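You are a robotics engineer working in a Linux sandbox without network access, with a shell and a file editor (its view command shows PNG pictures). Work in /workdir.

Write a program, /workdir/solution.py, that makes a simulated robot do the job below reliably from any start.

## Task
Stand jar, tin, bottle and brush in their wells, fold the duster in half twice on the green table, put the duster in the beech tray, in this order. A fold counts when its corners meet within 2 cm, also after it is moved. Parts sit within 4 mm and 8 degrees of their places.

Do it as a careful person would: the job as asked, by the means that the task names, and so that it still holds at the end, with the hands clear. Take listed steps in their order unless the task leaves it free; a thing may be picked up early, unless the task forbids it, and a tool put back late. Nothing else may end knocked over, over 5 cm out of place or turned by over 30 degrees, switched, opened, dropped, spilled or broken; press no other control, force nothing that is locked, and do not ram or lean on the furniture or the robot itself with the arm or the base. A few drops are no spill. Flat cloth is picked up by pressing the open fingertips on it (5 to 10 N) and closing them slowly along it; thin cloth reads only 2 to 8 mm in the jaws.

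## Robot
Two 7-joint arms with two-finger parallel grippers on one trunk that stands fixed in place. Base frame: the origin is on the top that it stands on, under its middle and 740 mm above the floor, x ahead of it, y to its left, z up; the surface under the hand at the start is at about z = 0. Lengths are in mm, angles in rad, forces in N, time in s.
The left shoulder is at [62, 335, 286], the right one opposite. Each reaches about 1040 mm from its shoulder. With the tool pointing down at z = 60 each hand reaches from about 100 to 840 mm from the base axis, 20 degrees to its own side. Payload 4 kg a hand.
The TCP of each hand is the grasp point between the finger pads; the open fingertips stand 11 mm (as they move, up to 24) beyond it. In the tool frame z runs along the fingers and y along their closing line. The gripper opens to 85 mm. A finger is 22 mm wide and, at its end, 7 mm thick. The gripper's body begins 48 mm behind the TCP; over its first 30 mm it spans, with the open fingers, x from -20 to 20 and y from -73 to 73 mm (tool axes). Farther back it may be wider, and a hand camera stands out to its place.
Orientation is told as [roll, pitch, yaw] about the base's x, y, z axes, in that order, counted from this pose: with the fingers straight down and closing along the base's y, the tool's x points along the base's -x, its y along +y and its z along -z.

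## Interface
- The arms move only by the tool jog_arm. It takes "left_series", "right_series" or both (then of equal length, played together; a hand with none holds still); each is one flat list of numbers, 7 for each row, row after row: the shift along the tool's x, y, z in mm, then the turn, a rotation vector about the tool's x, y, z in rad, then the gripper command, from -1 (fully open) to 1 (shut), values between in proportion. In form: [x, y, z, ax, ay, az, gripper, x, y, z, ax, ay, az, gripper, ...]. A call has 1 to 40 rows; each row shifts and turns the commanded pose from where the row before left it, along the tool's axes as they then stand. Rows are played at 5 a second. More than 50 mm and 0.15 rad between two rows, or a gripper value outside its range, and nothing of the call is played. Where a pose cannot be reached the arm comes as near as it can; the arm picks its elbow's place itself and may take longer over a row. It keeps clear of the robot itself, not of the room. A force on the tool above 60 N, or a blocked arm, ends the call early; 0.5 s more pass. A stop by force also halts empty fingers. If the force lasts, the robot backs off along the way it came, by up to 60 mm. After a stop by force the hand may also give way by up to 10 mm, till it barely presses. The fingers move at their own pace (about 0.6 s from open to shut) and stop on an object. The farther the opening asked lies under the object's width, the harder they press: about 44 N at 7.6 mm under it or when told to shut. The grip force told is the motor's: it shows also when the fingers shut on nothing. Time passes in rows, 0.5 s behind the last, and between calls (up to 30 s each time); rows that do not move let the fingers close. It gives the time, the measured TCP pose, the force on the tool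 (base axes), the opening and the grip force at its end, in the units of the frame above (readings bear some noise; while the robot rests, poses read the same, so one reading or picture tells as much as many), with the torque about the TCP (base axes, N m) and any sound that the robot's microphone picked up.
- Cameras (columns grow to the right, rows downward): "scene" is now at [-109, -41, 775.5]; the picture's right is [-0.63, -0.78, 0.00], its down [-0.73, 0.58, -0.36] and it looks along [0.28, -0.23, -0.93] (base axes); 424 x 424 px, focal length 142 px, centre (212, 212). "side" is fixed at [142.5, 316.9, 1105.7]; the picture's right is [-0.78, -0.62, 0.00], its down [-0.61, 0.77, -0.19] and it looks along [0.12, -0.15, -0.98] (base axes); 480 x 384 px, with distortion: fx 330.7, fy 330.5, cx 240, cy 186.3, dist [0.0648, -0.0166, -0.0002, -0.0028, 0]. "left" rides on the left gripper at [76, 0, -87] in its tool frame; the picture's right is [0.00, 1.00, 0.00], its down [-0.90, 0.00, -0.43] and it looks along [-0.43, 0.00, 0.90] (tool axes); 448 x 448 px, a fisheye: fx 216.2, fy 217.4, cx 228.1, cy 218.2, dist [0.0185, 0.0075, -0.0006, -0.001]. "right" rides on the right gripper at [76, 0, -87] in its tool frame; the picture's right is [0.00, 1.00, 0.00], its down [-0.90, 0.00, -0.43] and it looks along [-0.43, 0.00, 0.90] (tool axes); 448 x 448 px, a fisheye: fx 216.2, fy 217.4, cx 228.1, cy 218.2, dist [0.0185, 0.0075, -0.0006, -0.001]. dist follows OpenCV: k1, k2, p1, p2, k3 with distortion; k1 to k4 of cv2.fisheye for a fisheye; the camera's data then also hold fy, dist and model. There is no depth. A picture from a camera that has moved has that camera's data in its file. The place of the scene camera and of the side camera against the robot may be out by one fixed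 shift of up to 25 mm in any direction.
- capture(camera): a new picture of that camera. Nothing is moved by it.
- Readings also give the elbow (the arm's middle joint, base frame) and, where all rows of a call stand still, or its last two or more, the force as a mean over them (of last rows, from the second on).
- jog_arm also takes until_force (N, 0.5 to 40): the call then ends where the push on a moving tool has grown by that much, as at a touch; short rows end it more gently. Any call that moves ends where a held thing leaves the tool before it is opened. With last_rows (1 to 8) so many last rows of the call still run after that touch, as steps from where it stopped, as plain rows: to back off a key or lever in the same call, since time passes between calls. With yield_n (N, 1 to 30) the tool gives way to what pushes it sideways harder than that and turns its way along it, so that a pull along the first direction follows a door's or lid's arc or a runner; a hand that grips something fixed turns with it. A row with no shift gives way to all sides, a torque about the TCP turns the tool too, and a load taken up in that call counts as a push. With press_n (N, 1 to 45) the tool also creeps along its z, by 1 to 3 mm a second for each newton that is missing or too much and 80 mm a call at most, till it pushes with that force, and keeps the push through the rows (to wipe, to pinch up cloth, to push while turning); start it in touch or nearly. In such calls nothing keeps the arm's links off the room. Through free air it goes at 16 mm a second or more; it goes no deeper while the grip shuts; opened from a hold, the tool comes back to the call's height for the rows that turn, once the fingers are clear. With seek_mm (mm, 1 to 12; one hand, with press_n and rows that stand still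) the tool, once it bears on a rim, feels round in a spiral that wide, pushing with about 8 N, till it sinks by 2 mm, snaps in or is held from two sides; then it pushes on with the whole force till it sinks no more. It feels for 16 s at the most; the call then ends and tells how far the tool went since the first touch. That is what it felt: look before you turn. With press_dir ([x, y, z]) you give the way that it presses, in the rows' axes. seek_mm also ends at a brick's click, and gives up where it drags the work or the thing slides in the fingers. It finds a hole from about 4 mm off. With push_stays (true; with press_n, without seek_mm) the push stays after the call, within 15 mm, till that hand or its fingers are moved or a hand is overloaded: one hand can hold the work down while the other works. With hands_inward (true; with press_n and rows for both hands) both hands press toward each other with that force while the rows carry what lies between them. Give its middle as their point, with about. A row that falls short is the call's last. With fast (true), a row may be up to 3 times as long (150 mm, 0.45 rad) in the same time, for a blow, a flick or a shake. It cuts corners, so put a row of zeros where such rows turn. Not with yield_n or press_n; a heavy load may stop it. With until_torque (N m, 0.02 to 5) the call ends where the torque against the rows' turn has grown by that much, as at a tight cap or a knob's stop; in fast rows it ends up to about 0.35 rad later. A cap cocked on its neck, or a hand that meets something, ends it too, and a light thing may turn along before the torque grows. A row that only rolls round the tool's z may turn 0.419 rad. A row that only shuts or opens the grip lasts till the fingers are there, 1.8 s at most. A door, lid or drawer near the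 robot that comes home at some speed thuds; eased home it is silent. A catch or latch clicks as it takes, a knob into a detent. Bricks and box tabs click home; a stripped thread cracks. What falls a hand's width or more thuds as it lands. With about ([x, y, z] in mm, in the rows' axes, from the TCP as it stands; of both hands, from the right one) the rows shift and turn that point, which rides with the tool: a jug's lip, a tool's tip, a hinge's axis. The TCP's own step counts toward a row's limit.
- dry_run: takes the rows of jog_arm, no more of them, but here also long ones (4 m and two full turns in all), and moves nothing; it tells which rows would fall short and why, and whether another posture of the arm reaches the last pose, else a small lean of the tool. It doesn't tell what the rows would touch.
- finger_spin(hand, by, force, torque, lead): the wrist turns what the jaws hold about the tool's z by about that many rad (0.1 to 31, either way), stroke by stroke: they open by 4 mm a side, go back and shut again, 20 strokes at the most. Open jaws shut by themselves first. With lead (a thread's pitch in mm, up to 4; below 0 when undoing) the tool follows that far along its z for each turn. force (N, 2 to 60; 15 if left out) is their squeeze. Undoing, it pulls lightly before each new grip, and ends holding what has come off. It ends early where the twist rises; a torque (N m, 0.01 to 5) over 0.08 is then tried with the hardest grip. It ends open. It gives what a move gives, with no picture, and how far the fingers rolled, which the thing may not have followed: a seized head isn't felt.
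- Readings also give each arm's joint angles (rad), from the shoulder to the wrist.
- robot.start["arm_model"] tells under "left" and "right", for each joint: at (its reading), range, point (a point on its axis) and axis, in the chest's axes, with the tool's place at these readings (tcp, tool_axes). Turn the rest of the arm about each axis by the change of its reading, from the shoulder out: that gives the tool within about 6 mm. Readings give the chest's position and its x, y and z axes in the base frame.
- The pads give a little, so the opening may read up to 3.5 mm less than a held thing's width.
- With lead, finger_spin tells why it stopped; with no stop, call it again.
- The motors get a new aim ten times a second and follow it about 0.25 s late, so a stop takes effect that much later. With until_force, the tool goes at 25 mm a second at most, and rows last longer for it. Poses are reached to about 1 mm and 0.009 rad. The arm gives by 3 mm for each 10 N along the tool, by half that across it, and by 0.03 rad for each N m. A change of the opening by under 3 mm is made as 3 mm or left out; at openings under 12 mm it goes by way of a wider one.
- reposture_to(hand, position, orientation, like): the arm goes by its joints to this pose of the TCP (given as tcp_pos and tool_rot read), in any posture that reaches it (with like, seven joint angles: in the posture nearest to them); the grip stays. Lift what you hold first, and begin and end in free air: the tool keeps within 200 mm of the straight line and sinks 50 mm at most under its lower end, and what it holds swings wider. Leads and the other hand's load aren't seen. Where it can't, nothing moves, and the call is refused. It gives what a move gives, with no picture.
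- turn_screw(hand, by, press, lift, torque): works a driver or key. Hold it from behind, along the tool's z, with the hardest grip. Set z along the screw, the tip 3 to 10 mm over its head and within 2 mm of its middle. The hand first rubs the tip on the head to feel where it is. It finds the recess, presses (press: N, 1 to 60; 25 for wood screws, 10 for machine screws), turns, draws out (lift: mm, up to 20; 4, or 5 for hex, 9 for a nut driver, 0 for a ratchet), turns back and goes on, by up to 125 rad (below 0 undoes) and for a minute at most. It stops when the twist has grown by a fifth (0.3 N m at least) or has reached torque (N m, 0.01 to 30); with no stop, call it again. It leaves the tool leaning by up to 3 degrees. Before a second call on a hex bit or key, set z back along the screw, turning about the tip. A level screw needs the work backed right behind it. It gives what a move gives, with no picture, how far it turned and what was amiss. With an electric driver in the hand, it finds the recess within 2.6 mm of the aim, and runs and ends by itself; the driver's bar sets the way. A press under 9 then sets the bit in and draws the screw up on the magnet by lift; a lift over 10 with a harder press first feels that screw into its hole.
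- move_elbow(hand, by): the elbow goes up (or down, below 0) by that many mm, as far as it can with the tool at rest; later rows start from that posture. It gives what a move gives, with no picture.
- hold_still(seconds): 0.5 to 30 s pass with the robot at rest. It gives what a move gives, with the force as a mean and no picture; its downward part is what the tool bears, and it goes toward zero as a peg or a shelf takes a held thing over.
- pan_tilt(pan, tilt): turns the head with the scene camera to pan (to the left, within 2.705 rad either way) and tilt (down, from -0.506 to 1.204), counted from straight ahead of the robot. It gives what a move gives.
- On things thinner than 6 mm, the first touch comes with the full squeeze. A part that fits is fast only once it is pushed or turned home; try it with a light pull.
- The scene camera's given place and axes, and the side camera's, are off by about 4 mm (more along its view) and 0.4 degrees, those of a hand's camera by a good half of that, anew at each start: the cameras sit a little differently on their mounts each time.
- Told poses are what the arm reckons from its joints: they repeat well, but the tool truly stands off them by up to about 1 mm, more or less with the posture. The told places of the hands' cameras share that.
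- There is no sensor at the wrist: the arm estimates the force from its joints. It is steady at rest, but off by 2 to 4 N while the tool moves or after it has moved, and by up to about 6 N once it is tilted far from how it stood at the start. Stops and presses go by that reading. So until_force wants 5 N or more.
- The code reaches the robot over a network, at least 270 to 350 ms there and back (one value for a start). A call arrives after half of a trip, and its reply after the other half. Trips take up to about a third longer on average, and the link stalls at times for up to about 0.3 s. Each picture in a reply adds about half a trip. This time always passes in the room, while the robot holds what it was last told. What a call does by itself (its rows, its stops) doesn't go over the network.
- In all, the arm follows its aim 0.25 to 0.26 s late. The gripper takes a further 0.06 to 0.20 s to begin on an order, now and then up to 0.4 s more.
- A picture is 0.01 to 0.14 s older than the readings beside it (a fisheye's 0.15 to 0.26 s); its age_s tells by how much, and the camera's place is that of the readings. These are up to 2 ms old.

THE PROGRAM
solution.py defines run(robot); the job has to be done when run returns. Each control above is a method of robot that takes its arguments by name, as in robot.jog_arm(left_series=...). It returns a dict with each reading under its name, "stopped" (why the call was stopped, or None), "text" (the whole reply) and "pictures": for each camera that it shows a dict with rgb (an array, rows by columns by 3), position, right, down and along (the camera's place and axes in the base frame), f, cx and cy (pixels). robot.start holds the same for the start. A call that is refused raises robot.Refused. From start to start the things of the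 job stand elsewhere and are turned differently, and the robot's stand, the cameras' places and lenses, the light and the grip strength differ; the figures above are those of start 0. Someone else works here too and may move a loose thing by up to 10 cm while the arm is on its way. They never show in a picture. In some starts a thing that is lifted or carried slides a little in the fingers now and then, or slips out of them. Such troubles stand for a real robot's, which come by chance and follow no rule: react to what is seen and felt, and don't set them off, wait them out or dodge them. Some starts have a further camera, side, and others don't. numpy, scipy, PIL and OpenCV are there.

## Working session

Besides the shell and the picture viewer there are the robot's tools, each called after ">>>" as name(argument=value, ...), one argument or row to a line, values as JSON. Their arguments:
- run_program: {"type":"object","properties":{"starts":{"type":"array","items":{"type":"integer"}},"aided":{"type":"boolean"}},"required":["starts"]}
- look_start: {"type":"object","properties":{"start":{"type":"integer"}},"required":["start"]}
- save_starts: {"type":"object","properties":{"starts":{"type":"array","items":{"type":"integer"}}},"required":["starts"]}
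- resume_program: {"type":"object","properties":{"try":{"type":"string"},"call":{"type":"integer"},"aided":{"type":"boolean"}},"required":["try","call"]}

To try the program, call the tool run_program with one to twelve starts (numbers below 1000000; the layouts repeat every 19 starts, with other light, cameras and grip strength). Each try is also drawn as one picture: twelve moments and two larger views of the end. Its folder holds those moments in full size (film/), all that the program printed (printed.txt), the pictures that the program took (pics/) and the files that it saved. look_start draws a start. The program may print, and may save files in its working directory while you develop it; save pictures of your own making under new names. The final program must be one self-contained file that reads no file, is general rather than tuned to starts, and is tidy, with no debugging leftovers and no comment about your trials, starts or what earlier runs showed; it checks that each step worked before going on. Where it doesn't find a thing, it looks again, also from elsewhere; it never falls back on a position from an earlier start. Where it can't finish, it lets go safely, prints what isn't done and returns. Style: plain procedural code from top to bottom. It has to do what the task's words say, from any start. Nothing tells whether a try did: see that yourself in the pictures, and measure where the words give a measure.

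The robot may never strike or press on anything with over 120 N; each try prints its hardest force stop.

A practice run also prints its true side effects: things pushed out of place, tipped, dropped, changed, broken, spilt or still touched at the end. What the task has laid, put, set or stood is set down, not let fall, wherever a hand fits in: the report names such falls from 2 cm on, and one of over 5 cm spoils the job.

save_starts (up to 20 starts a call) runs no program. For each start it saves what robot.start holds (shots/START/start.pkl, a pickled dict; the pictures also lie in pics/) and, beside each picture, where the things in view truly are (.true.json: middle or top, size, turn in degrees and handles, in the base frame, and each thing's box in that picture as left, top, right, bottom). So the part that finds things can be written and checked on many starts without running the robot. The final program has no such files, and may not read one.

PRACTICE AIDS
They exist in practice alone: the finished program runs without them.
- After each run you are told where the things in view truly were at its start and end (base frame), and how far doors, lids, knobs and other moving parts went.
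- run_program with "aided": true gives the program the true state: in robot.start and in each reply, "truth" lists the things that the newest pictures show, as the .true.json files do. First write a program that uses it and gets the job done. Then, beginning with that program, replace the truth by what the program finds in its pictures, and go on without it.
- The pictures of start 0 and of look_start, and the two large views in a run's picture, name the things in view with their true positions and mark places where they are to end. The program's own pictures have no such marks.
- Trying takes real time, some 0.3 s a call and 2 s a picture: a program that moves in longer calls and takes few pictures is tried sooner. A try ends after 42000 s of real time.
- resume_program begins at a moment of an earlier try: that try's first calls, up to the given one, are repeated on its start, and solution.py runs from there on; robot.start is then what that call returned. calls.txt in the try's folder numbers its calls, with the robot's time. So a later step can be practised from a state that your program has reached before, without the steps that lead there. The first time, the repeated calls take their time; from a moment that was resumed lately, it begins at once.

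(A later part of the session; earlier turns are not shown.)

View /workdir/out/t.png

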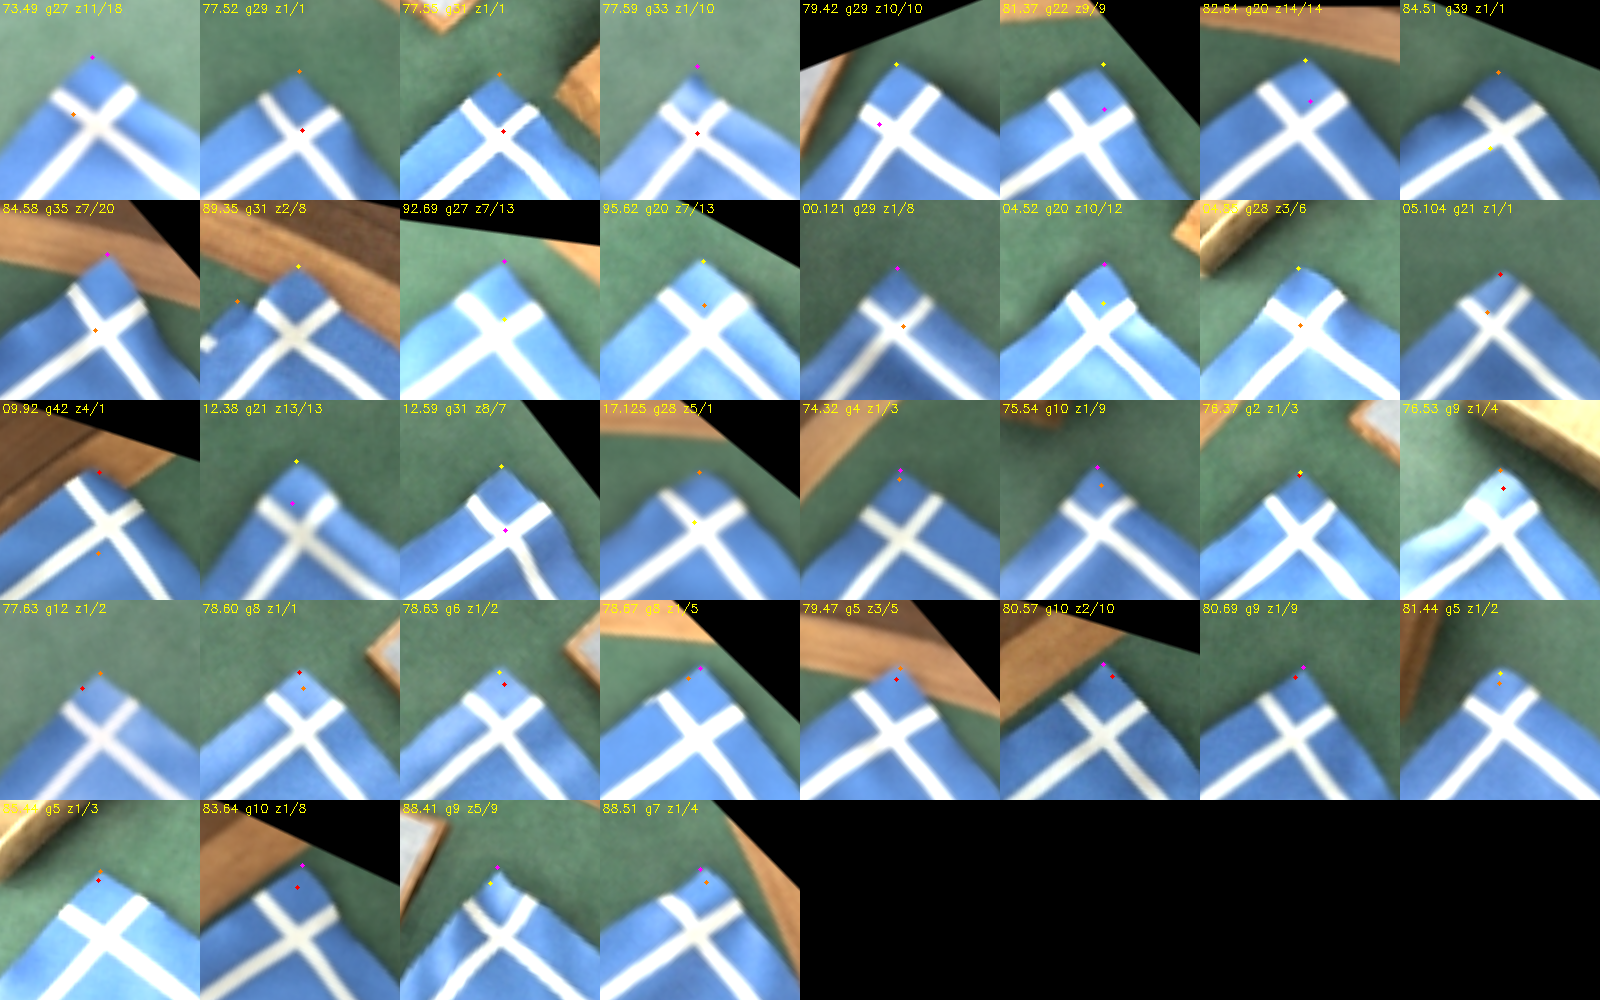

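```bash
cd /workdir; wc -l src/*.py; cat src/j_duster.py src/z_run.py
```

```text
   108 src/a_geometry.py
   156 src/b_model.py
   220 src/c_motion.py
   213 src/d_vision.py
   267 src/e_survey.py
   319 src/f_items.py
   284 src/g_duster_sight.py
   332 src/h_duster_moves.py
   160 src/i_stow.py
   320 src/j_duster.py
    46 src/z_run.py
  2425 total


# ---------------------------------------------------------------- spreading, folding and putting away

# How two hands lift and lay the cloth: the distance between them, the cloth's width and hanging length, its drag,
# how far they draw back as they lift, how far the first wrist leans outward at the pinch, how far both lean ahead as the
# laying begins and ends (which keeps the lower layers from ending short), how deep they press, how often they may try,
# the least and the most that the first should hold, their openings before and after, and their pace.
SPREAD = dict(span=200.0, width=DUSTER, hang=DUSTER - 34, drag=70.0, draw=90.0, tilt=0.0, leads=(0.0, -0.35),
              depth=1.0, tries=3, thickness=(0.0, 85.0), opening=PINCH_OPENING, release=30.0, step=30.0)
STRETCH = dict(SPREAD, span=330.0, width=380.0, hang=250.0, drag=40.0, draw=0.0, leads=(0.0, 0.0))
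FIRST_FOLD = dict(STRETCH, span=278.0, width=DUSTER + 24, hang=150.0, drag=150.0, tries=1, release=26.0, step=25.0)
SECOND_FOLD = dict(span=130.0, width=DUSTER / 2 + 30, hang=155.0, drag=150.0, draw=0.0, tilt=0.4, leads=(0.55, 0.62),
                   depth=2.0, tries=1, thickness=(3.3, 8.0), opening=48.0, release=20.0, step=15.0)
# How far inside the hem the corners of the tilted fingertips stand.
HEM_BITE = 6.0
# The drags for a fold, each with its price: the shorter ones are for where there is little room.
FOLD_DRAGS = (150.0, 0.0), (110.0, 0.6), (70.0, 1.6)
# A pinch near a corner would tuck it under, so it keeps this far from the crosses.
CORNER_CLEARANCE = 32.0
# For each number of folds: from how far the duster is looked at, and how thick it lies.
LOOKS = (400.0, 2.0), (320.0, 4.0), (240.0, 6.0)
# How often the twice folded duster may be laid down in each place before it is spread and folded anew.
LAYINGS = {"table": 3, "tray": 3}
# The time, in seconds, after which the program gives up.
TIME_LIMIT = 9000.0


def clear_part(sight, trace):
    """The part of a trace that is not near a corner, nor near an end where a corner may be hidden."""
    along = 4.0 * np.arange(len(trace))
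    from_end = np.minimum(along, along[::-1])
    clear, apart = from_end >= 44, np.ones(len(trace), bool)
    for _, place, _ in sight["crosses"]:
        index = np.argmin(norm(trace - place))
        if norm(trace[index] - place) < 8 and from_end[index] < 40:
            clear |= (from_end >= 16) & (np.abs(along - along[index]) < CROSSES_APART - 2 * CORNER_CLEARANCE)
        apart &= norm(trace - place) > CORNER_CLEARANCE
    usable = np.flatnonzero(clear & apart)
    return trace[usable[0]:usable[-1] + 1] if len(usable) else trace[:0]


def body_side(sight, point, line):
    """The direction across the line in which more of the cloth lies."""
    side = across(unit(line))
    return side * (1 if side @ (at_height(sight["points"][sight["mask"]].mean(0)) - point) > 0 else -1)


def edge_holds(sight, sharp):
    """Pairs of points on one stripe: (cost, points, their ways to each other, the length of stripe between them).

    The corners of the edge that is held stay as they are, while the other two are drawn out. So sharp ones are best held.
    """
    pairs = []
    for trace in sight["traces"][:4]:
        part, gain = clear_part(sight, trace), 0.8 * sum(norm(trace - place).min() < 12 for place in sharp)
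        count = min(len(part), int(SPREAD["span"] / 4) + 1)
        for length in {count, min(count, 36)}:
            for first in {0, len(part) - length} if length < count else {(len(part) - length) // 2}:
                piece = part[first:first + length]
                if length > 29 and norm(piece[0] - piece[-1]) > 112:
                    span = 4.0 * (length - 1)
                    inwards = unit(piece[8] - piece[0]), unit(piece[-9] - piece[-1])
                    pairs.append(((SPREAD["span"] - span) / 50 - gain + DICE.uniform(0, 0.4), piece[[0, -1]], inwards, span))
    return sorted(pairs, key=lambda pair: pair[0])


def far_holds(sight):
    """Pairs of points far apart that lie near the hem, or at the ends of the heap: (cost, points)."""
    places = [(0.0, point) for trace in sight["traces"] if len(clear_part(sight, trace)) for point in clear_part(sight, trace)[[0, -1]]]
    places += [(1 - score, place + way * CORNER_CLEARANCE) for score, place, ways in sight["crosses"] for way in ways]
    cloth = at_height(sight["points"][sight["mask"]])
    for way in heading(sight["box"][1] + np.arange(8) * np.pi / 4):
        ring = cloth[np.abs(norm(cloth - cloth[np.argmax(cloth @ way)]) - 66) < 4]
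        places.append((0.8, ring.mean(0)))
    inner = ndimage.binary_erosion(sight["mask"], iterations=4).astype(np.float32)
    places = [(doubt + DICE.uniform(0, 0.3), point) for doubt, point in places if read_at(sight, inner, point) > 0.5
              and all(norm(point - place) > CORNER_CLEARANCE - 3 for _, place, _ in sight["crosses"])]
    pairs = [(doubt_a + doubt_b + max(STRETCH["span"] - norm(b - a), 0) / 80, np.array([a, b]))
             for (doubt_a, a), (doubt_b, b) in itertools.combinations(places, 2) if 130 < norm(b - a) < STRETCH["span"] + 20]
    return sorted(pairs, key=lambda pair: pair[0])


def plan_spread(sight, sharp, inset):
    """The best plan to lift the duster by one edge, pinching this far inside its stripe, and lay it out flat."""
    best, pairs = {"cost": np.inf}, edge_holds(sight, sharp)
    if not pairs:
        return best
    ends, ways, costs = pair_lanes(SPREAD)
    middles = ends - ways * CROSSES_APART / 2
    costs = costs + np.minimum(line_cost(middles, across(ways), FIRST_FOLD), 0.5 + line_cost(middles, ways, FIRST_FOLD))
    for cost, points, inwards, span in pairs:
        if cost + 0.3 < best["cost"]:
            body = body_side(sight, np.mean(points, 0), points[1] - points[0])
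            plan = plan_pair(points + body * inset, inwards, body, dict(SPREAD, span=span), ends, ways, costs - costs.min())
            print("edge", round(span), round(cost, 2), round(plan["cost"], 2))  # DEBUG
            best = min(best, dict(plan, cost=plan["cost"] + cost), key=lambda option: option["cost"])
    return best


def plan_stretch(sight):
    """The best plan to lift the duster by two points far apart: pulled taut, it falls into one plain fold and shows an edge."""
    best, (ends, ways, costs) = {"cost": np.inf}, pair_lanes(STRETCH)
    costs = costs + np.minimum(*(line_cost(ends - ways * 100 + across(ways) * sign * 80, unit(ways + across(ways) * sign), SPREAD)
                                 for sign in (1, -1)))
    for (cost, points), sign in itertools.product(far_holds(sight)[:10], (1, -1)):
        if cost + 0.3 < best["cost"]:
            line = unit(points[1] - points[0])
            plan = plan_pair(points, (line, -line), across(line) * sign, STRETCH, ends, ways, costs - costs.min())
            best = min(best, dict(plan, cost=plan["cost"] + cost), key=lambda option: option["cost"])
    return best


def single_holds(sight):
    """Points to lift the duster by with one hand: (cost, point, the direction to the hem). Best is an end of a long stripe."""
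    holds_found = []
    for trace in sight["traces"]:
        part = clear_part(sight, trace)
        for point in part[[0, len(part) // 2, -1]] if len(part) else []:
            index = np.argmin(norm(trace - point))
            hem = -body_side(sight, point, trace[index + 4] - trace[index - 4])
            holds_found.append((-max(index, len(trace) - index) / 50 - len(trace) / 100, point, hem))
    for score, place, ways in sight["crosses"]:
        holds_found += [(-score / 2, place + way * CORNER_CLEARANCE, -other) for way, other in (ways, ways[::-1])]
    inner = at_height(sight["points"][ndimage.binary_erosion(sight["mask"], iterations=12)])
    for point in DICE.permutation(inner)[:20]:
        if all(norm(point - place) > 2 * CORNER_CLEARANCE for _, place, _ in sight["crosses"]):
            holds_found.append((1 - norm(point - sight["box"][0]) / 200, point, unit(point - sight["box"][0])))
    if not holds_found:
        raise Trouble("the duster shows no place to take it by")
    return holds_found


def hang_and_lay(sight):
    """Lift the duster with one hand until it hangs, and draw it out, edges upward, where both hands reach it."""
    hang = 1.25 * DUSTER
    hold_costs, points, hems = (np.repeat(part, 12, 0) for part in zip(*single_holds(sight)))
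    turns = np.tile(np.arange(12) * np.pi / 6, len(points) // 12)
    hold_costs = hold_costs + 0.5 * np.cos(turns) ** 2 + DICE.uniform(0, 0.3, len(turns))
    options = []
    for hand in HANDS:
        takes = pinching(hand, points, angle_of(hems) + turns)
        take_costs = solo_cost(hand, takes) + footing_cost(takes)
        if take_costs.min() > 4:
            continue
        ends, ways, costs = lanes(hang, 30.0, 190.0, [hand])
        waists = [ends - ways * back for back in (0, 0.7 * hang)]
        costs = costs + sum(reach_cost(each, waist) for each in HANDS for waist in waists) / 2 + reach_cost(hand, ends - ways * hang)
        ends, ways, costs = best_lanes(ends, ways, costs)
        costs = costs + line_cost(ends - ways * 150, ways, dict(STRETCH, span=300.0)) + DICE.uniform(0, 0.2, len(costs))
        tips = laying_tips(ends, ways, hang, 30.0)
        facings = angle_of(-ways)[:, None] + turns[:12, None, None]
        paths = holding(hand, tips + 0 * facings[..., None], facings)
        lay_costs = costs + solo_cost(hand, paths).max(-1)
        twists = 0.5 * (1 - np.cos(turns[:, None] - turns[:12]))
        total = (hold_costs + take_costs)[:, None] + twists + lay_costs.min(1)
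        take, spin = np.unravel_index(np.argmin(total), total.shape)
        lane = np.argmin(lay_costs[spin])
        options.append((total.min(), hand, (takes[0][take], takes[1][take]), (paths[0][spin, lane], paths[1][spin, lane]),
                        ends[lane] - ways[lane] * hang / 2))
    if not options:
        raise Trouble("no hand can get at the duster")
    cost, hand, take, path, middle = min(options, key=lambda option: option[0])
    print("hang", hand, round(cost, 2), tips_of(take).round(), "->", tips_of(path)[[0, -1]].round().tolist())  # DEBUG
    pinch({hand: take})
    carry_alone(hand, sight["box"][0], path, hang + 130, 30.0)
    expect_duster(middle)
    let_go([hand])


def plan_first_fold(lines):
    """The cloth is to hang from one of these middle lines, so that its halves fall together, and be laid down like that."""
    best, floor = {"cost": np.inf}, np.inf
    for drag, price in FOLD_DRAGS:
        if price + 0.3 > best["cost"]:
            break
        ends, ways, costs = pair_lanes(dict(FIRST_FOLD, drag=drag))
        costs = costs + price + line_cost(ends - ways * DUSTER / 4, ways, SECOND_FOLD)
        floor = min(floor, costs.min())
        for (doubt, (a, b), inward), sign in itertools.product(lines, (1, -1)):
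            line = unit(b - a)
            style = dict(FIRST_FOLD, drag=drag, span=min(norm(b - a), CROSSES_APART) + 12)
            plan = plan_pair((a - 6 * line, b + 6 * line), (line, -line), inward * sign, style, ends, ways, costs)
            plan.update(doubt=doubt, sign=sign)  # DEBUG
            best = min(best, dict(plan, cost=plan["cost"] + doubt / 10 + 0.2 * (sign < 0)), key=lambda option: option["cost"])
    return dict(best, floor=floor)


def look_at_hem(half):
    """Look closely at the middle of the half-folded duster's hem, and give the place where it ends."""
    hem, inward, steps = at_height(half["hem"], ground(half["hem"]) + 2), half["inward"], np.arange(-15, 14, 0.5)
    view = look_at(hem, 150)
    points = hem + inward * steps[:, None] + across(inward) * np.linspace(-22, 22, 23)[:, None, None]
    blue = sample(view["blue"], project(view, points)).mean(0)
    return half["hem"] + inward * np.clip(steps[0] + 0.5 * np.sum(1 - blue[steps < 8] / (np.median(blue[steps > 6]) + 0.01)), -5, 5)


def plan_second_fold(half):
    """The same for the half-folded cloth. A tilted pinch right at the hem gathers both its layers alike."""
    points = look_at_hem(half) + half["inward"] * (HEM_BITE + 11 * math.cos(SECOND_FOLD["tilt"])), half["fold"] - half["inward"] * 12
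    line = unit(points[1] - points[0])
    best = {"cost": np.inf}
    for drag, price in FOLD_DRAGS:
        if price + 0.3 > best["cost"]:
            break
        style = dict(SECOND_FOLD, drag=drag, span=norm(points[1] - points[0]))
        ends, ways, costs = pair_lanes(style)
        costs = costs + price + stowing_costs(ends, ways) / 2
        plans = [plan_pair(points, (line, -line), across(line) * sign, style, ends, ways, costs) for sign in (1, -1)]
        best = min(best, *plans, key=lambda option: option["cost"])
    return best


def release_duster():
    """After a mishap: set the cloth down and lift the hands clear."""
    shut = [hand for hand in HANDS if arm[hand, "opening"] < 1]
    if shut:
        expect_duster(np.mean([pose_of(hand)[0] for hand in shut], 0))
    if any(holds(hand) for hand in shut):
        let_go(shut)
    low = [hand for hand in HANDS if pose_of(hand)[0][2] < 130]
    for hand in HANDS:
        arm[hand, "opening"] = max(arm[hand, "opening"], 30.0)
    if low:
        jog({hand: [pose_of(hand), (at_height(pose_of(hand)[0], 140), pose_of(hand)[1])] for hand in low})
    part_hands()


def open_duster(sight, tries):
    """Take the unfolded duster one step on. Tells whether that was its first fold."""
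    sharp = sharp_corners(sight) if sight["area"] > 0.8 else []
    doubt = min(8 + 2 * tries["flat"], 13 + tries["flat"] / 3)
    lines = [line for line in middle_lines(sight, sharp) if line[0] < doubt and len(sharp) > 3 - tries["flat"] // 8]
    tries["flat"] += sight["area"] > 0.8
    if lines:
        plan = plan_first_fold(lines)
        print("fold plan", round(plan["cost"], 2), round(plan.get("floor", 9), 2))  # DEBUG
        if plan["cost"] < plan["floor"] + 4 + tries["flat"] / 2:
            record("flat", sight, plan)  # DEBUG
            lift_and_lay(plan)
            return True
    in_vain = tries["edges"] if sight["area"] < 0.6 else 0
    tries["edges"] = 0
    if in_vain > 1 or is_quarter(sight) and open_corner(sight) or sight["area"] < 0.34 and over_tray(sight):
        hang_and_lay(sight)
        return False
    edge = plan_spread(sight, sharp, 16.0 * (in_vain > 0 or half_of(sight) is not None))
    stretch = plan_stretch(sight) if edge["cost"] > 5 else edge
    plan = stretch if stretch["cost"] < edge["cost"] - 2 - 4 * (sight["area"] > 0.6) else edge
    if plan["cost"] < 7 + 3 * sight["area"] and (plan is edge or tries["stretches"] < 2):
        tries["edges"], tries["stretches"] = (in_vain + 1, 0) if plan is edge else (0, tries["stretches"] + 1)
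        lift_and_lay(plan)
    else:
        tries["stretches"] = 0
        hang_and_lay(sight)
    return False


def fold_again(sight):
    """Make the second fold, if the first one is good. Tells whether it was made."""
    half = half_of(sight)
    record(1, sight, half)  # DEBUG
    if half is None or half["error"] > 24:
        return False
    plan = plan_second_fold(half)
    print("second plan", round(plan["cost"], 2))  # DEBUG
    if plan["cost"] > 12:
        return False
    scene["last fold"] = plan["way"]
    lift_and_lay(plan)
    return True


def time_left():
    return TIME_LIMIT - arm["readings"]["time_s"]


def allowed_gap():
    """The greatest estimated gap between the corners that is let pass. It leaves a margin as long as there is time to do better."""
    return np.interp(time_left(), (800, 2000, 4000, 8000), (28.0, 18.0, 15.0, 13.5))


def move_quarter(sight, gap, tries):
    """Take the twice folded duster to the tray if its corners meet; if they nearly do, lay it anew. Tells whether it was moved."""
    place = "tray" if over_tray(sight) or gap < allowed_gap() + 2 + tries["table"] else "table"
    tries[place] += 1
    if gap > 28 or tries[place] > LAYINGS[place]:
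        return False
    if place == "tray":
        look_at_tray()
    carry_folded(sight, place)
    return True


def fold_and_stow():
    """Spread the duster, fold it twice and lay it in the tray. After each step it is looked at; a bad fold is made anew."""
    folds, mishaps, tries = 0, 0, collections.Counter()
    while mishaps < 12 and time_left() > 0:
        try:
            if mishaps:
                release_duster()
            sight = look_at_duster(*LOOKS[folds])
            if folds == 0:
                record(0, sight, None)  # DEBUG
                folds = int(open_duster(sight, tries))
            elif folds == 1:
                # A second fold that goes wrong leaves the first one out of shape too.
                folds, tries = 0, collections.Counter()
                folds = 2 * fold_again(sight)
            else:
                gap = corner_gap(sight) if is_quarter(sight) else np.inf
                record(2, sight, dict(gap=gap))  # DEBUG
                if gap < allowed_gap() and inside_tray(sight):
                    return
                folds = 2 * move_quarter(sight, gap, tries)
            mishaps = 0
        except Trouble as trouble:
            print(f"Looking again: {trouble}.")
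            mishaps += 1
    raise Trouble("the duster could not be folded and put away")


# ---------------------------------------------------------------- the job

def get_ready():
    """Before the fine work on the duster: measure both hands' cameras, and the tray's place."""
    try:
        for hand in HANDS:
            calibrate(hand)
        look_at_tray()
    except Trouble as trouble:
        print(f"Going on with rougher measures: {trouble}.")


def check_wells():
    """Look whether the four things still stand in their wells, and stand them in again if not."""
    hand = min(HANDS, key=lambda each: norm(scene["solids"]["holder"][0][0] - SHOULDER[each]) + 1000 * ((each, "mount") not in scene))
    try:
        for name in BANDS:
            check_well(name, hand)
    except Trouble as trouble:
        print(f"Looking again: {trouble}.")
        scene["surveyed"] = False
        stand_in_wells()


def run(robot):
    to_do = ["standing jar, tin, bottle and brush in their wells", "folding the duster twice and putting it in the tray"]
    try:
        begin(robot)
        stand_in_wells()
        to_do.pop(0)
        get_ready()
        fold_and_stow()
        to_do = ["the last check of the wells"]
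        check_wells()
        print("Done.")
    except Trouble as trouble:
        print(f"Giving up: {trouble}. Not done: {'; '.join(to_do)}.")
    try:
        if "park" in scene:
            release_duster()
            for hand in HANDS:
                park(hand)
    except Trouble as trouble:
        print(f"The hands are not parked: {trouble}.")
```

```bash
cd /workdir; cat src/g_duster_sight.py
```

```text
# ---------------------------------------------------------------- seeing the duster

# The duster is a square with a white stripe along each edge; near each corner two stripes cross.
DUSTER, HEM = 312.0, 24.0
CROSSES_APART = DUSTER - 2 * HEM
STRIPE_ANGLES = np.radians(np.arange(0, 180, 5))
# The gap that is taken to lie between the corners when one of them is turned over.
UNSURE_GAP = 25.0


def slid(image, offset):
    """The image of a 2 mm grid, read at this offset from each of its points."""
    matrix = np.float32([[1, 0, offset[1] / 2], [0, 1, offset[0] / 2]])
    return cv2.warpAffine(image, matrix, image.shape[::-1], flags=cv2.INTER_LINEAR | cv2.WARP_INVERSE_MAP)


def read_at(sight, image, points):
    """The values of one of the sight's images at these points."""
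    return sample(image, (np.asarray(points) - sight["points"][0, 0])[..., 1::-1] / 2)


def stripes_of(rgb, blue):
    """For each direction, how surely each point lies on a white stripe with blue cloth beside it."""
    red = np.log(rgb[..., 0] + 6)
    warmth = red - np.log(rgb[..., 2] + 6)
    maps = []
    for way in heading(STRIPE_ANGLES):
        lines = [sum(slid(image, way * s) for s in (-4, 0, 4)) / 3 for image in (red, warmth, blue)]
        reds, warmths, blues = ([slid(line, across(way) * s) for s in (-10, 10)] for line in lines)
        maps.append(np.clip((lines[0] - np.maximum(*reds)) / 0.3, 0, 1) * np.maximum(*blues)
                    * np.clip((lines[1] - np.minimum(*warmths) - 0.1) / 0.2, 0, 1) * above(-lines[1], -0.25, 0.05))
    return np.array(maps, np.float32)


def follow_stripe(sight, ridges, point, angle):
    """Points along the stripe from this point on, in this direction, 4 mm apart."""
    turns, asides = (a.ravel() for a in np.meshgrid(np.radians([0, -5, 5, -10, 10, -15, 15]), [0, -1, 1]))
    points, last_seen = [point], 0
    while len(points) - last_seen < 6 and len(points) < 85:
        ways = heading(angle + turns)
        steps = points[-1] + 4 * ways + across(ways) * asides[:, None]
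        row, column = np.clip((steps - sight["points"][0, 0])[:, :2].T / 2, 0, len(sight["points"]) - 1)
        layer = np.round((angle + turns) / STRIPE_ANGLES[1]) % len(STRIPE_ANGLES)
        scores = ndimage.map_coordinates(ridges, [layer, row, column], order=1)
        best = np.argmax(scores - 0.25 * np.abs(turns) - 0.01 * np.abs(asides)) if scores.max() > 0.33 else 0
        points.append(steps[best])
        angle += turns[best] / 2
        if scores[best] > 0.33:
            last_seen = len(points) - 1
    return points[:last_seen + 1]


def straight_part(trace):
    """The longest part of a trace that keeps to one direction."""
    ways = unit(trace[4:] - trace[:-4])
    for count in range(min(len(ways), int(DUSTER / 4) - 2), 0, -1):
        for first in range(len(ways) - count + 1):
            part = trace[first:first + count + 4]
            if (ways[first:first + count] @ unit(part[-1] - part[0])).min() > 0.85:
                return part
    return trace


def traces_of(sight):
    """The visible pieces of stripe, longest first, each as a row of points 4 mm apart."""
    ridges = np.array([cv2.GaussianBlur(layer, (0, 0), 1.3) for layer in sight["stripes"]])
    strength = ridges.max(0) * ndimage.binary_dilation(sight["mask"], iterations=3)
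    unused, traces = np.ones_like(strength), []
    for _ in range(30):
        index = np.unravel_index(np.argmax(strength * unused), strength.shape)
        if strength[index] * unused[index] < 0.55:
            break
        angle = np.angle(np.sum(ridges[(slice(None), *index)] ** 2 * np.exp(2j * STRIPE_ANGLES))) / 2
        point = at_height(sight["points"][index])
        trace = follow_stripe(sight, ridges, point, angle + np.pi)[::-1] + follow_stripe(sight, ridges, point, angle)[1:]
        trace = straight_part(np.array(trace))
        if len(trace) > 10 and read_at(sight, unused, trace).mean() > 0.4 and read_at(sight, strength, trace).mean() > 0.55:
            traces.append(trace)
        for near in (point, *trace):
            cv2.circle(unused, tuple(int(v) for v in np.round((near - sight["points"][0, 0])[1::-1] / 2)), 4, 0, -1)
    return sorted(traces, key=len, reverse=True)


def crosses_of(sight):
    """The corners that lie open, best first: (score, the cross's place, the two directions of its long arms)."""
    stripes, count = sight["stripes"], len(STRIPE_ANGLES)
    arms = []
    for index, way in enumerate(heading(np.r_[STRIPE_ANGLES, STRIPE_ANGLES + np.pi])):
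        exact = stripes[index % count]
        loose = ndimage.maximum_filter(np.max([stripes[(index + turn_by) % count] for turn_by in (-2, 0, 2)], 0), 3)
        long_arm = (slid(loose, way * 30) + slid(loose, way * 44)) / 2
        arms.append((slid(exact, way * -14) + 0.02) * (slid(exact, way * 14) + 0.02) * (0.15 + 0.85 * long_arm)
                    * (1 - 0.8 * slid(exact, way * -36)))
    scores = np.array([(arms[index] * arms[(index + count // 2) % (2 * count)]) ** 0.25 for index in range(2 * count)])
    best, turns = scores.max(0) * sight["mask"], scores.argmax(0)
    crosses = []
    while best.max() > 0.5 and len(crosses) < 5:
        index = np.unravel_index(np.argmax(best), best.shape)
        distance = norm(sight["points"] - sight["points"][index])
        weights = np.maximum(best - 0.6 * best[index], 0) * (distance < 7)
        way = heading(turns[index] * np.pi / count)
        crosses.append((float(best[index]), at_height(np.tensordot(weights, sight["points"], 2) / weights.sum()),
                        np.array([way, across(way)])))
        best = best * (distance > 18)
    return crosses


def read_duster(view, middle, z=3.0):
    """What a view shows of the duster: its outline, its stripes and its open corners. None if it is not there."""
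    points = grid(middle, 320, 2, z)
    pixels = project(view, points)
    seen = sample(view["free"], pixels) > 0.9
    blue = (sample(view["blue"], pixels) * (seen & (box_distance(points, scene["table"]) < 80))).astype(np.float32)
    sight = {"points": points, "view": view, "stripes": stripes_of(sample(view["rgb"], pixels), blue)}
    disc = cv2.getStructuringElement(cv2.MORPH_ELLIPSE, (9, 9))
    mask = cv2.morphologyEx(cv2.medianBlur((blue > 0.5).astype(np.uint8), 3), cv2.MORPH_CLOSE, disc)
    sight["mask"] = mask = ndimage.binary_fill_holes(largest_part(mask))
    sight["area"] = 4.0 * mask.sum() / DUSTER ** 2
    if sight["area"] < 0.05:
        return None
    sight["whole"] = seen[ndimage.binary_dilation(mask, iterations=3)].all() and not (mask[[0, -1]].any() or mask[:, [0, -1]].any())
    sight["outline"] = at_height(points[mask & ~ndimage.binary_erosion(mask)])
    centre, size, degrees = cv2.minAreaRect(sight["outline"][:, :2].astype(np.float32))
    sight["box"] = at_height(centre), math.radians(degrees), *size
    sight["crosses"], sight["traces"] = crosses_of(sight), traces_of(sight)
    return sight


def look_at_duster(distance, thickness):
    """Look straight down on all of the duster."""
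    sight = None
    for attempt in range(4):
        middle = scene["solids"]["duster"][0][0]
        view = look_at(middle, distance + 40 * attempt)
        sight = read_duster(view, middle, thickness + ground(middle))
        if sight is None:
            find_duster(sweep_table(), scene["table"][0], 750)
            continue
        scene["solids"]["duster"] = sight["box"], 60.0
        if sight["whole"] and norm(sight["box"][0] - middle) < distance / 4:
            break
    if sight is None:
        raise Trouble("the duster cannot be made out")
    report(sight)  # DEBUG
    return sight


def extent(sight, start, way, breadth=30.0):
    """How far the duster reaches from a point along a direction."""
    lines = start + across(way) * np.linspace(-breadth / 2, breadth / 2, 7)[:, None, None] + way * np.arange(0.5, 330)[:, None]
    return read_at(sight, sight["mask"].astype(np.float32), lines).sum(-1).mean()


def stripe_at(sight, point, way, reach=20.0):
    """How far along `way` from the point a stripe runs across; NaN if none does."""
    steps = np.arange(-reach, reach + 0.5)
    layers = (round(angle_of(across(way)) / STRIPE_ANGLES[1]) + np.arange(-3, 4)) % len(STRIPE_ANGLES)
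    lines = point + across(way) * np.linspace(-10, 10, 5)[:, None, None] + way * steps[:, None]
    values = read_at(sight, sight["stripes"][layers].max(0), lines).mean(0)
    weights = np.maximum(values - 0.5 * values.max(), 0) * (np.abs(steps - steps[np.argmax(values)]) < 8)
    return weights @ steps / weights.sum() if values.max() > 0.35 else np.nan


def sharp_corners(sight):
    """The crosses of the corners whose tips lie flat. A tip that is curled over would stay so, hidden, in the folds."""
    mask = ndimage.gaussian_filter(sight["mask"].astype(np.float32), 0.5)
    places = []
    for _, place, ways in sight["crosses"]:
        outward = -unit(ways.sum(0))
        lines = place + outward * np.arange(0.5, 50)[:, None] + across(outward) * np.linspace(-14, 14, 15)[:, None, None]
        reach, overhangs = read_at(sight, mask, lines).sum(-1).max(), box_distance(place + outward * 30, scene["table"]) > 0
        print("tip", overhangs, place.round(), reach.round(1))  # DEBUG
        if reach < 42 and (reach > 24.5 or overhangs):
            places.append(place)
    return places


def middle_lines(sight, crosses):
    """The middle lines that can be told from a straight edge of the spread duster between two of these crosses.

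    Each is: how far it is in doubt, its points on the two side stripes, and the way from the straight edge to it.
    """
    lines = []
    for a, b in itertools.combinations(crosses, 2):
        if abs(norm(b - a) - CROSSES_APART) > 9:
            continue
        middle, along = (a + b) / 2, unit(b - a)
        inward = across(along) * np.sign(across(along) @ (sight["box"][0] - middle))
        places = middle + along * np.array([-70, 0, 70])[:, None] + inward * np.array([0, CROSSES_APART])[:, None, None]
        near, far = (np.array([stripe_at(sight, place, inward, 30) for place in row]) for row in places)
        far[box_distance(places[1], scene["table"]) > -8] = 0
        points = np.array([a, b]) + inward * (CROSSES_APART / 2 + np.mean(near) / 2 + np.minimum(far[[0, 2], None], 0) / 4)
        if np.isnan(points).any():
            continue
        sides = np.array([stripe_at(sight, point, way) for point, way in zip(points, (-along, along))])
        points = points + np.array([-along, along]) * np.nan_to_num(sides)[:, None]
        hems = np.array([extent(sight, point, way) for point, way in zip(points, (-along, along))])
        doubts = [np.abs(near).max(), np.abs(far).max() / 2, abs(norm(b - a) - CROSSES_APART), abs(sides.sum()) / 2,
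                  np.abs(hems - HEM).max() / 2]
        print("line", near.round(1), far.round(1), round(norm(b - a)), sides.round(1), hems.round(1))  # DEBUG
        if not np.isnan(doubts).any():
            lines.append((max(doubts), points, inward))
    return lines


def half_of(sight):
    """Measure the duster after one fold. None if it does not look like that."""
    middle, angle, length, width = sight["box"]
    if not (0.43 < sight["area"] < 0.6 and 295 < max(length, width) < 345 and 140 < min(length, width) < 195):
        return None
    for inward in heading(angle + np.array([0, np.pi]) + np.pi / 2 * (length > width)):
        points = middle - inward * 54 + across(inward) * np.array([-90, 90])[:, None]
        points = points + inward * np.array([[stripe_at(sight, point, inward, 25)] for point in points])
        if not np.isnan(points).any():
            break
    else:
        return None
    base, along = points.mean(0), unit(points[1] - points[0])
    inward = -across(along)
    depths, hems = (np.array([extent(sight, base + along * s, way) for s in (-105, 0, 105)]) for way in (inward, -inward))
    ends = np.array([[extent(sight, base + inward * s, way) for way in (-along, along)] for s in (25, 100)])
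    sides = np.array([[stripe_at(sight, base + inward * s + way * CROSSES_APART / 2, way) for way in (-along, along)] for s in (25, 100)])
    shifts = (ends[:, 1] - ends[:, 0]) / 2
    half = dict(inward=inward, hem=base + along * shifts[0] - inward * (hems[1] - 1.5),
                fold=base + along * shifts[1] + inward * depths[1], depths=depths, hems=hems, ends=ends, sides=sides)
    half["error"] = max(2 * np.abs(depths - (CROSSES_APART / 2 - 1)).max(), np.abs(ends.sum(1) - DUSTER).max())
    print("half", depths.round(1), hems.round(1), ends.round(1).tolist(), sides.round(1).tolist())  # DEBUG
    return half


def is_quarter(sight):
    """Whether the duster has the outline that it should have after two folds."""
    return 0.19 < sight["area"] < 0.35 and 135 < min(sight["box"][2:]) and max(sight["box"][2:]) < 200


def open_corner(sight):
    """The top layer's cross after two folds, and the directions of its two long arms. None if that corner is turned over."""
    for _, cross, arms in sight["crosses"]:
        if norm(cross + 54 * arms.sum(0) - sight["box"][0]) < 28:
            asides = np.nan_to_num([stripe_at(sight, cross + 90 * way, side) for way, side in (arms, arms[::-1])])
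            return cross, unit(90 * arms + asides[:, None] * arms[::-1])
    return None


def cloth_round(view, middle):
    """The points round this one, and level with it, at which a view shows the duster."""
    points = grid(middle, 70, 1.0, middle[2])
    blue = ndimage.binary_opening(cv2.GaussianBlur(sample(view["blue"], project(view, points)), (0, 0), 1) > 0.5)
    labels = ndimage.label(blue)[0]
    return points[blue & (np.bincount(labels.ravel())[labels] > 40)]


def corner_gap(sight):
    """Look closely at the open corner of the twice folded duster, and estimate how far apart its four tips lie.

    A lower layer that is too long shows beyond the top one. One that is too short is hidden, but then the top layer is
    too long from its cross to the fold. A tip that stands up seems to reach farther when it is seen at a slant.
    """
    corner = open_corner(sight)
    if corner is None:
        return UNSURE_GAP
    cross, arms = corner
    scene["solids"]["duster"] = sight["box"], 15.0
    outward, level = -unit(arms.sum(0)), ground(cross) + 6.0
    short = [max(2 * extent(sight, cross, way, 20.0) - CROSSES_APART, 0) for way in arms]
    view = look_at(at_height(cross + outward * 14, level), 135)
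    close = read_duster(view, cross, level)
    places = [place for _, place, ways in (close["crosses"] if close else []) if norm(place - cross) < 15 and ways.sum(0) @ outward < -1]
    if not places:
        return UNSURE_GAP
    cross = at_height(places[0], level)
    cloth = cloth_round(view, cross) - cross
    reaches = cloth @ -arms.T
    long = reaches[reaches.min(1) > -12].max(0, initial=0) - HEM
    diagonal = (cloth @ outward).max(initial=0)
    blunt = max(long.sum() + 2 * HEM - math.sqrt(2) * diagonal, 0)
    view = look_at(cross + outward * HEM, 160, slant=0.75, side=angle_of(-outward))
    ray = cross + outward * diagonal - view["position"]
    rise = (((cloth_round(view, cross) - cross) @ outward).max(initial=0) - diagonal) / max(ray @ outward / -ray[2], 0.4)
    arm["judge"] = dict(short=short, long=long, diagonal=diagonal, blunt=blunt, rise=rise, cross=cross, arms=arms)  # DEBUG
    print("judge", np.round(short), long.round(1), round(blunt, 1), round(rise, 1))  # DEBUG
    return math.hypot(*(np.maximum(long, 0) + short), blunt / 2, 0.85 * max(rise + 5, 0))
```

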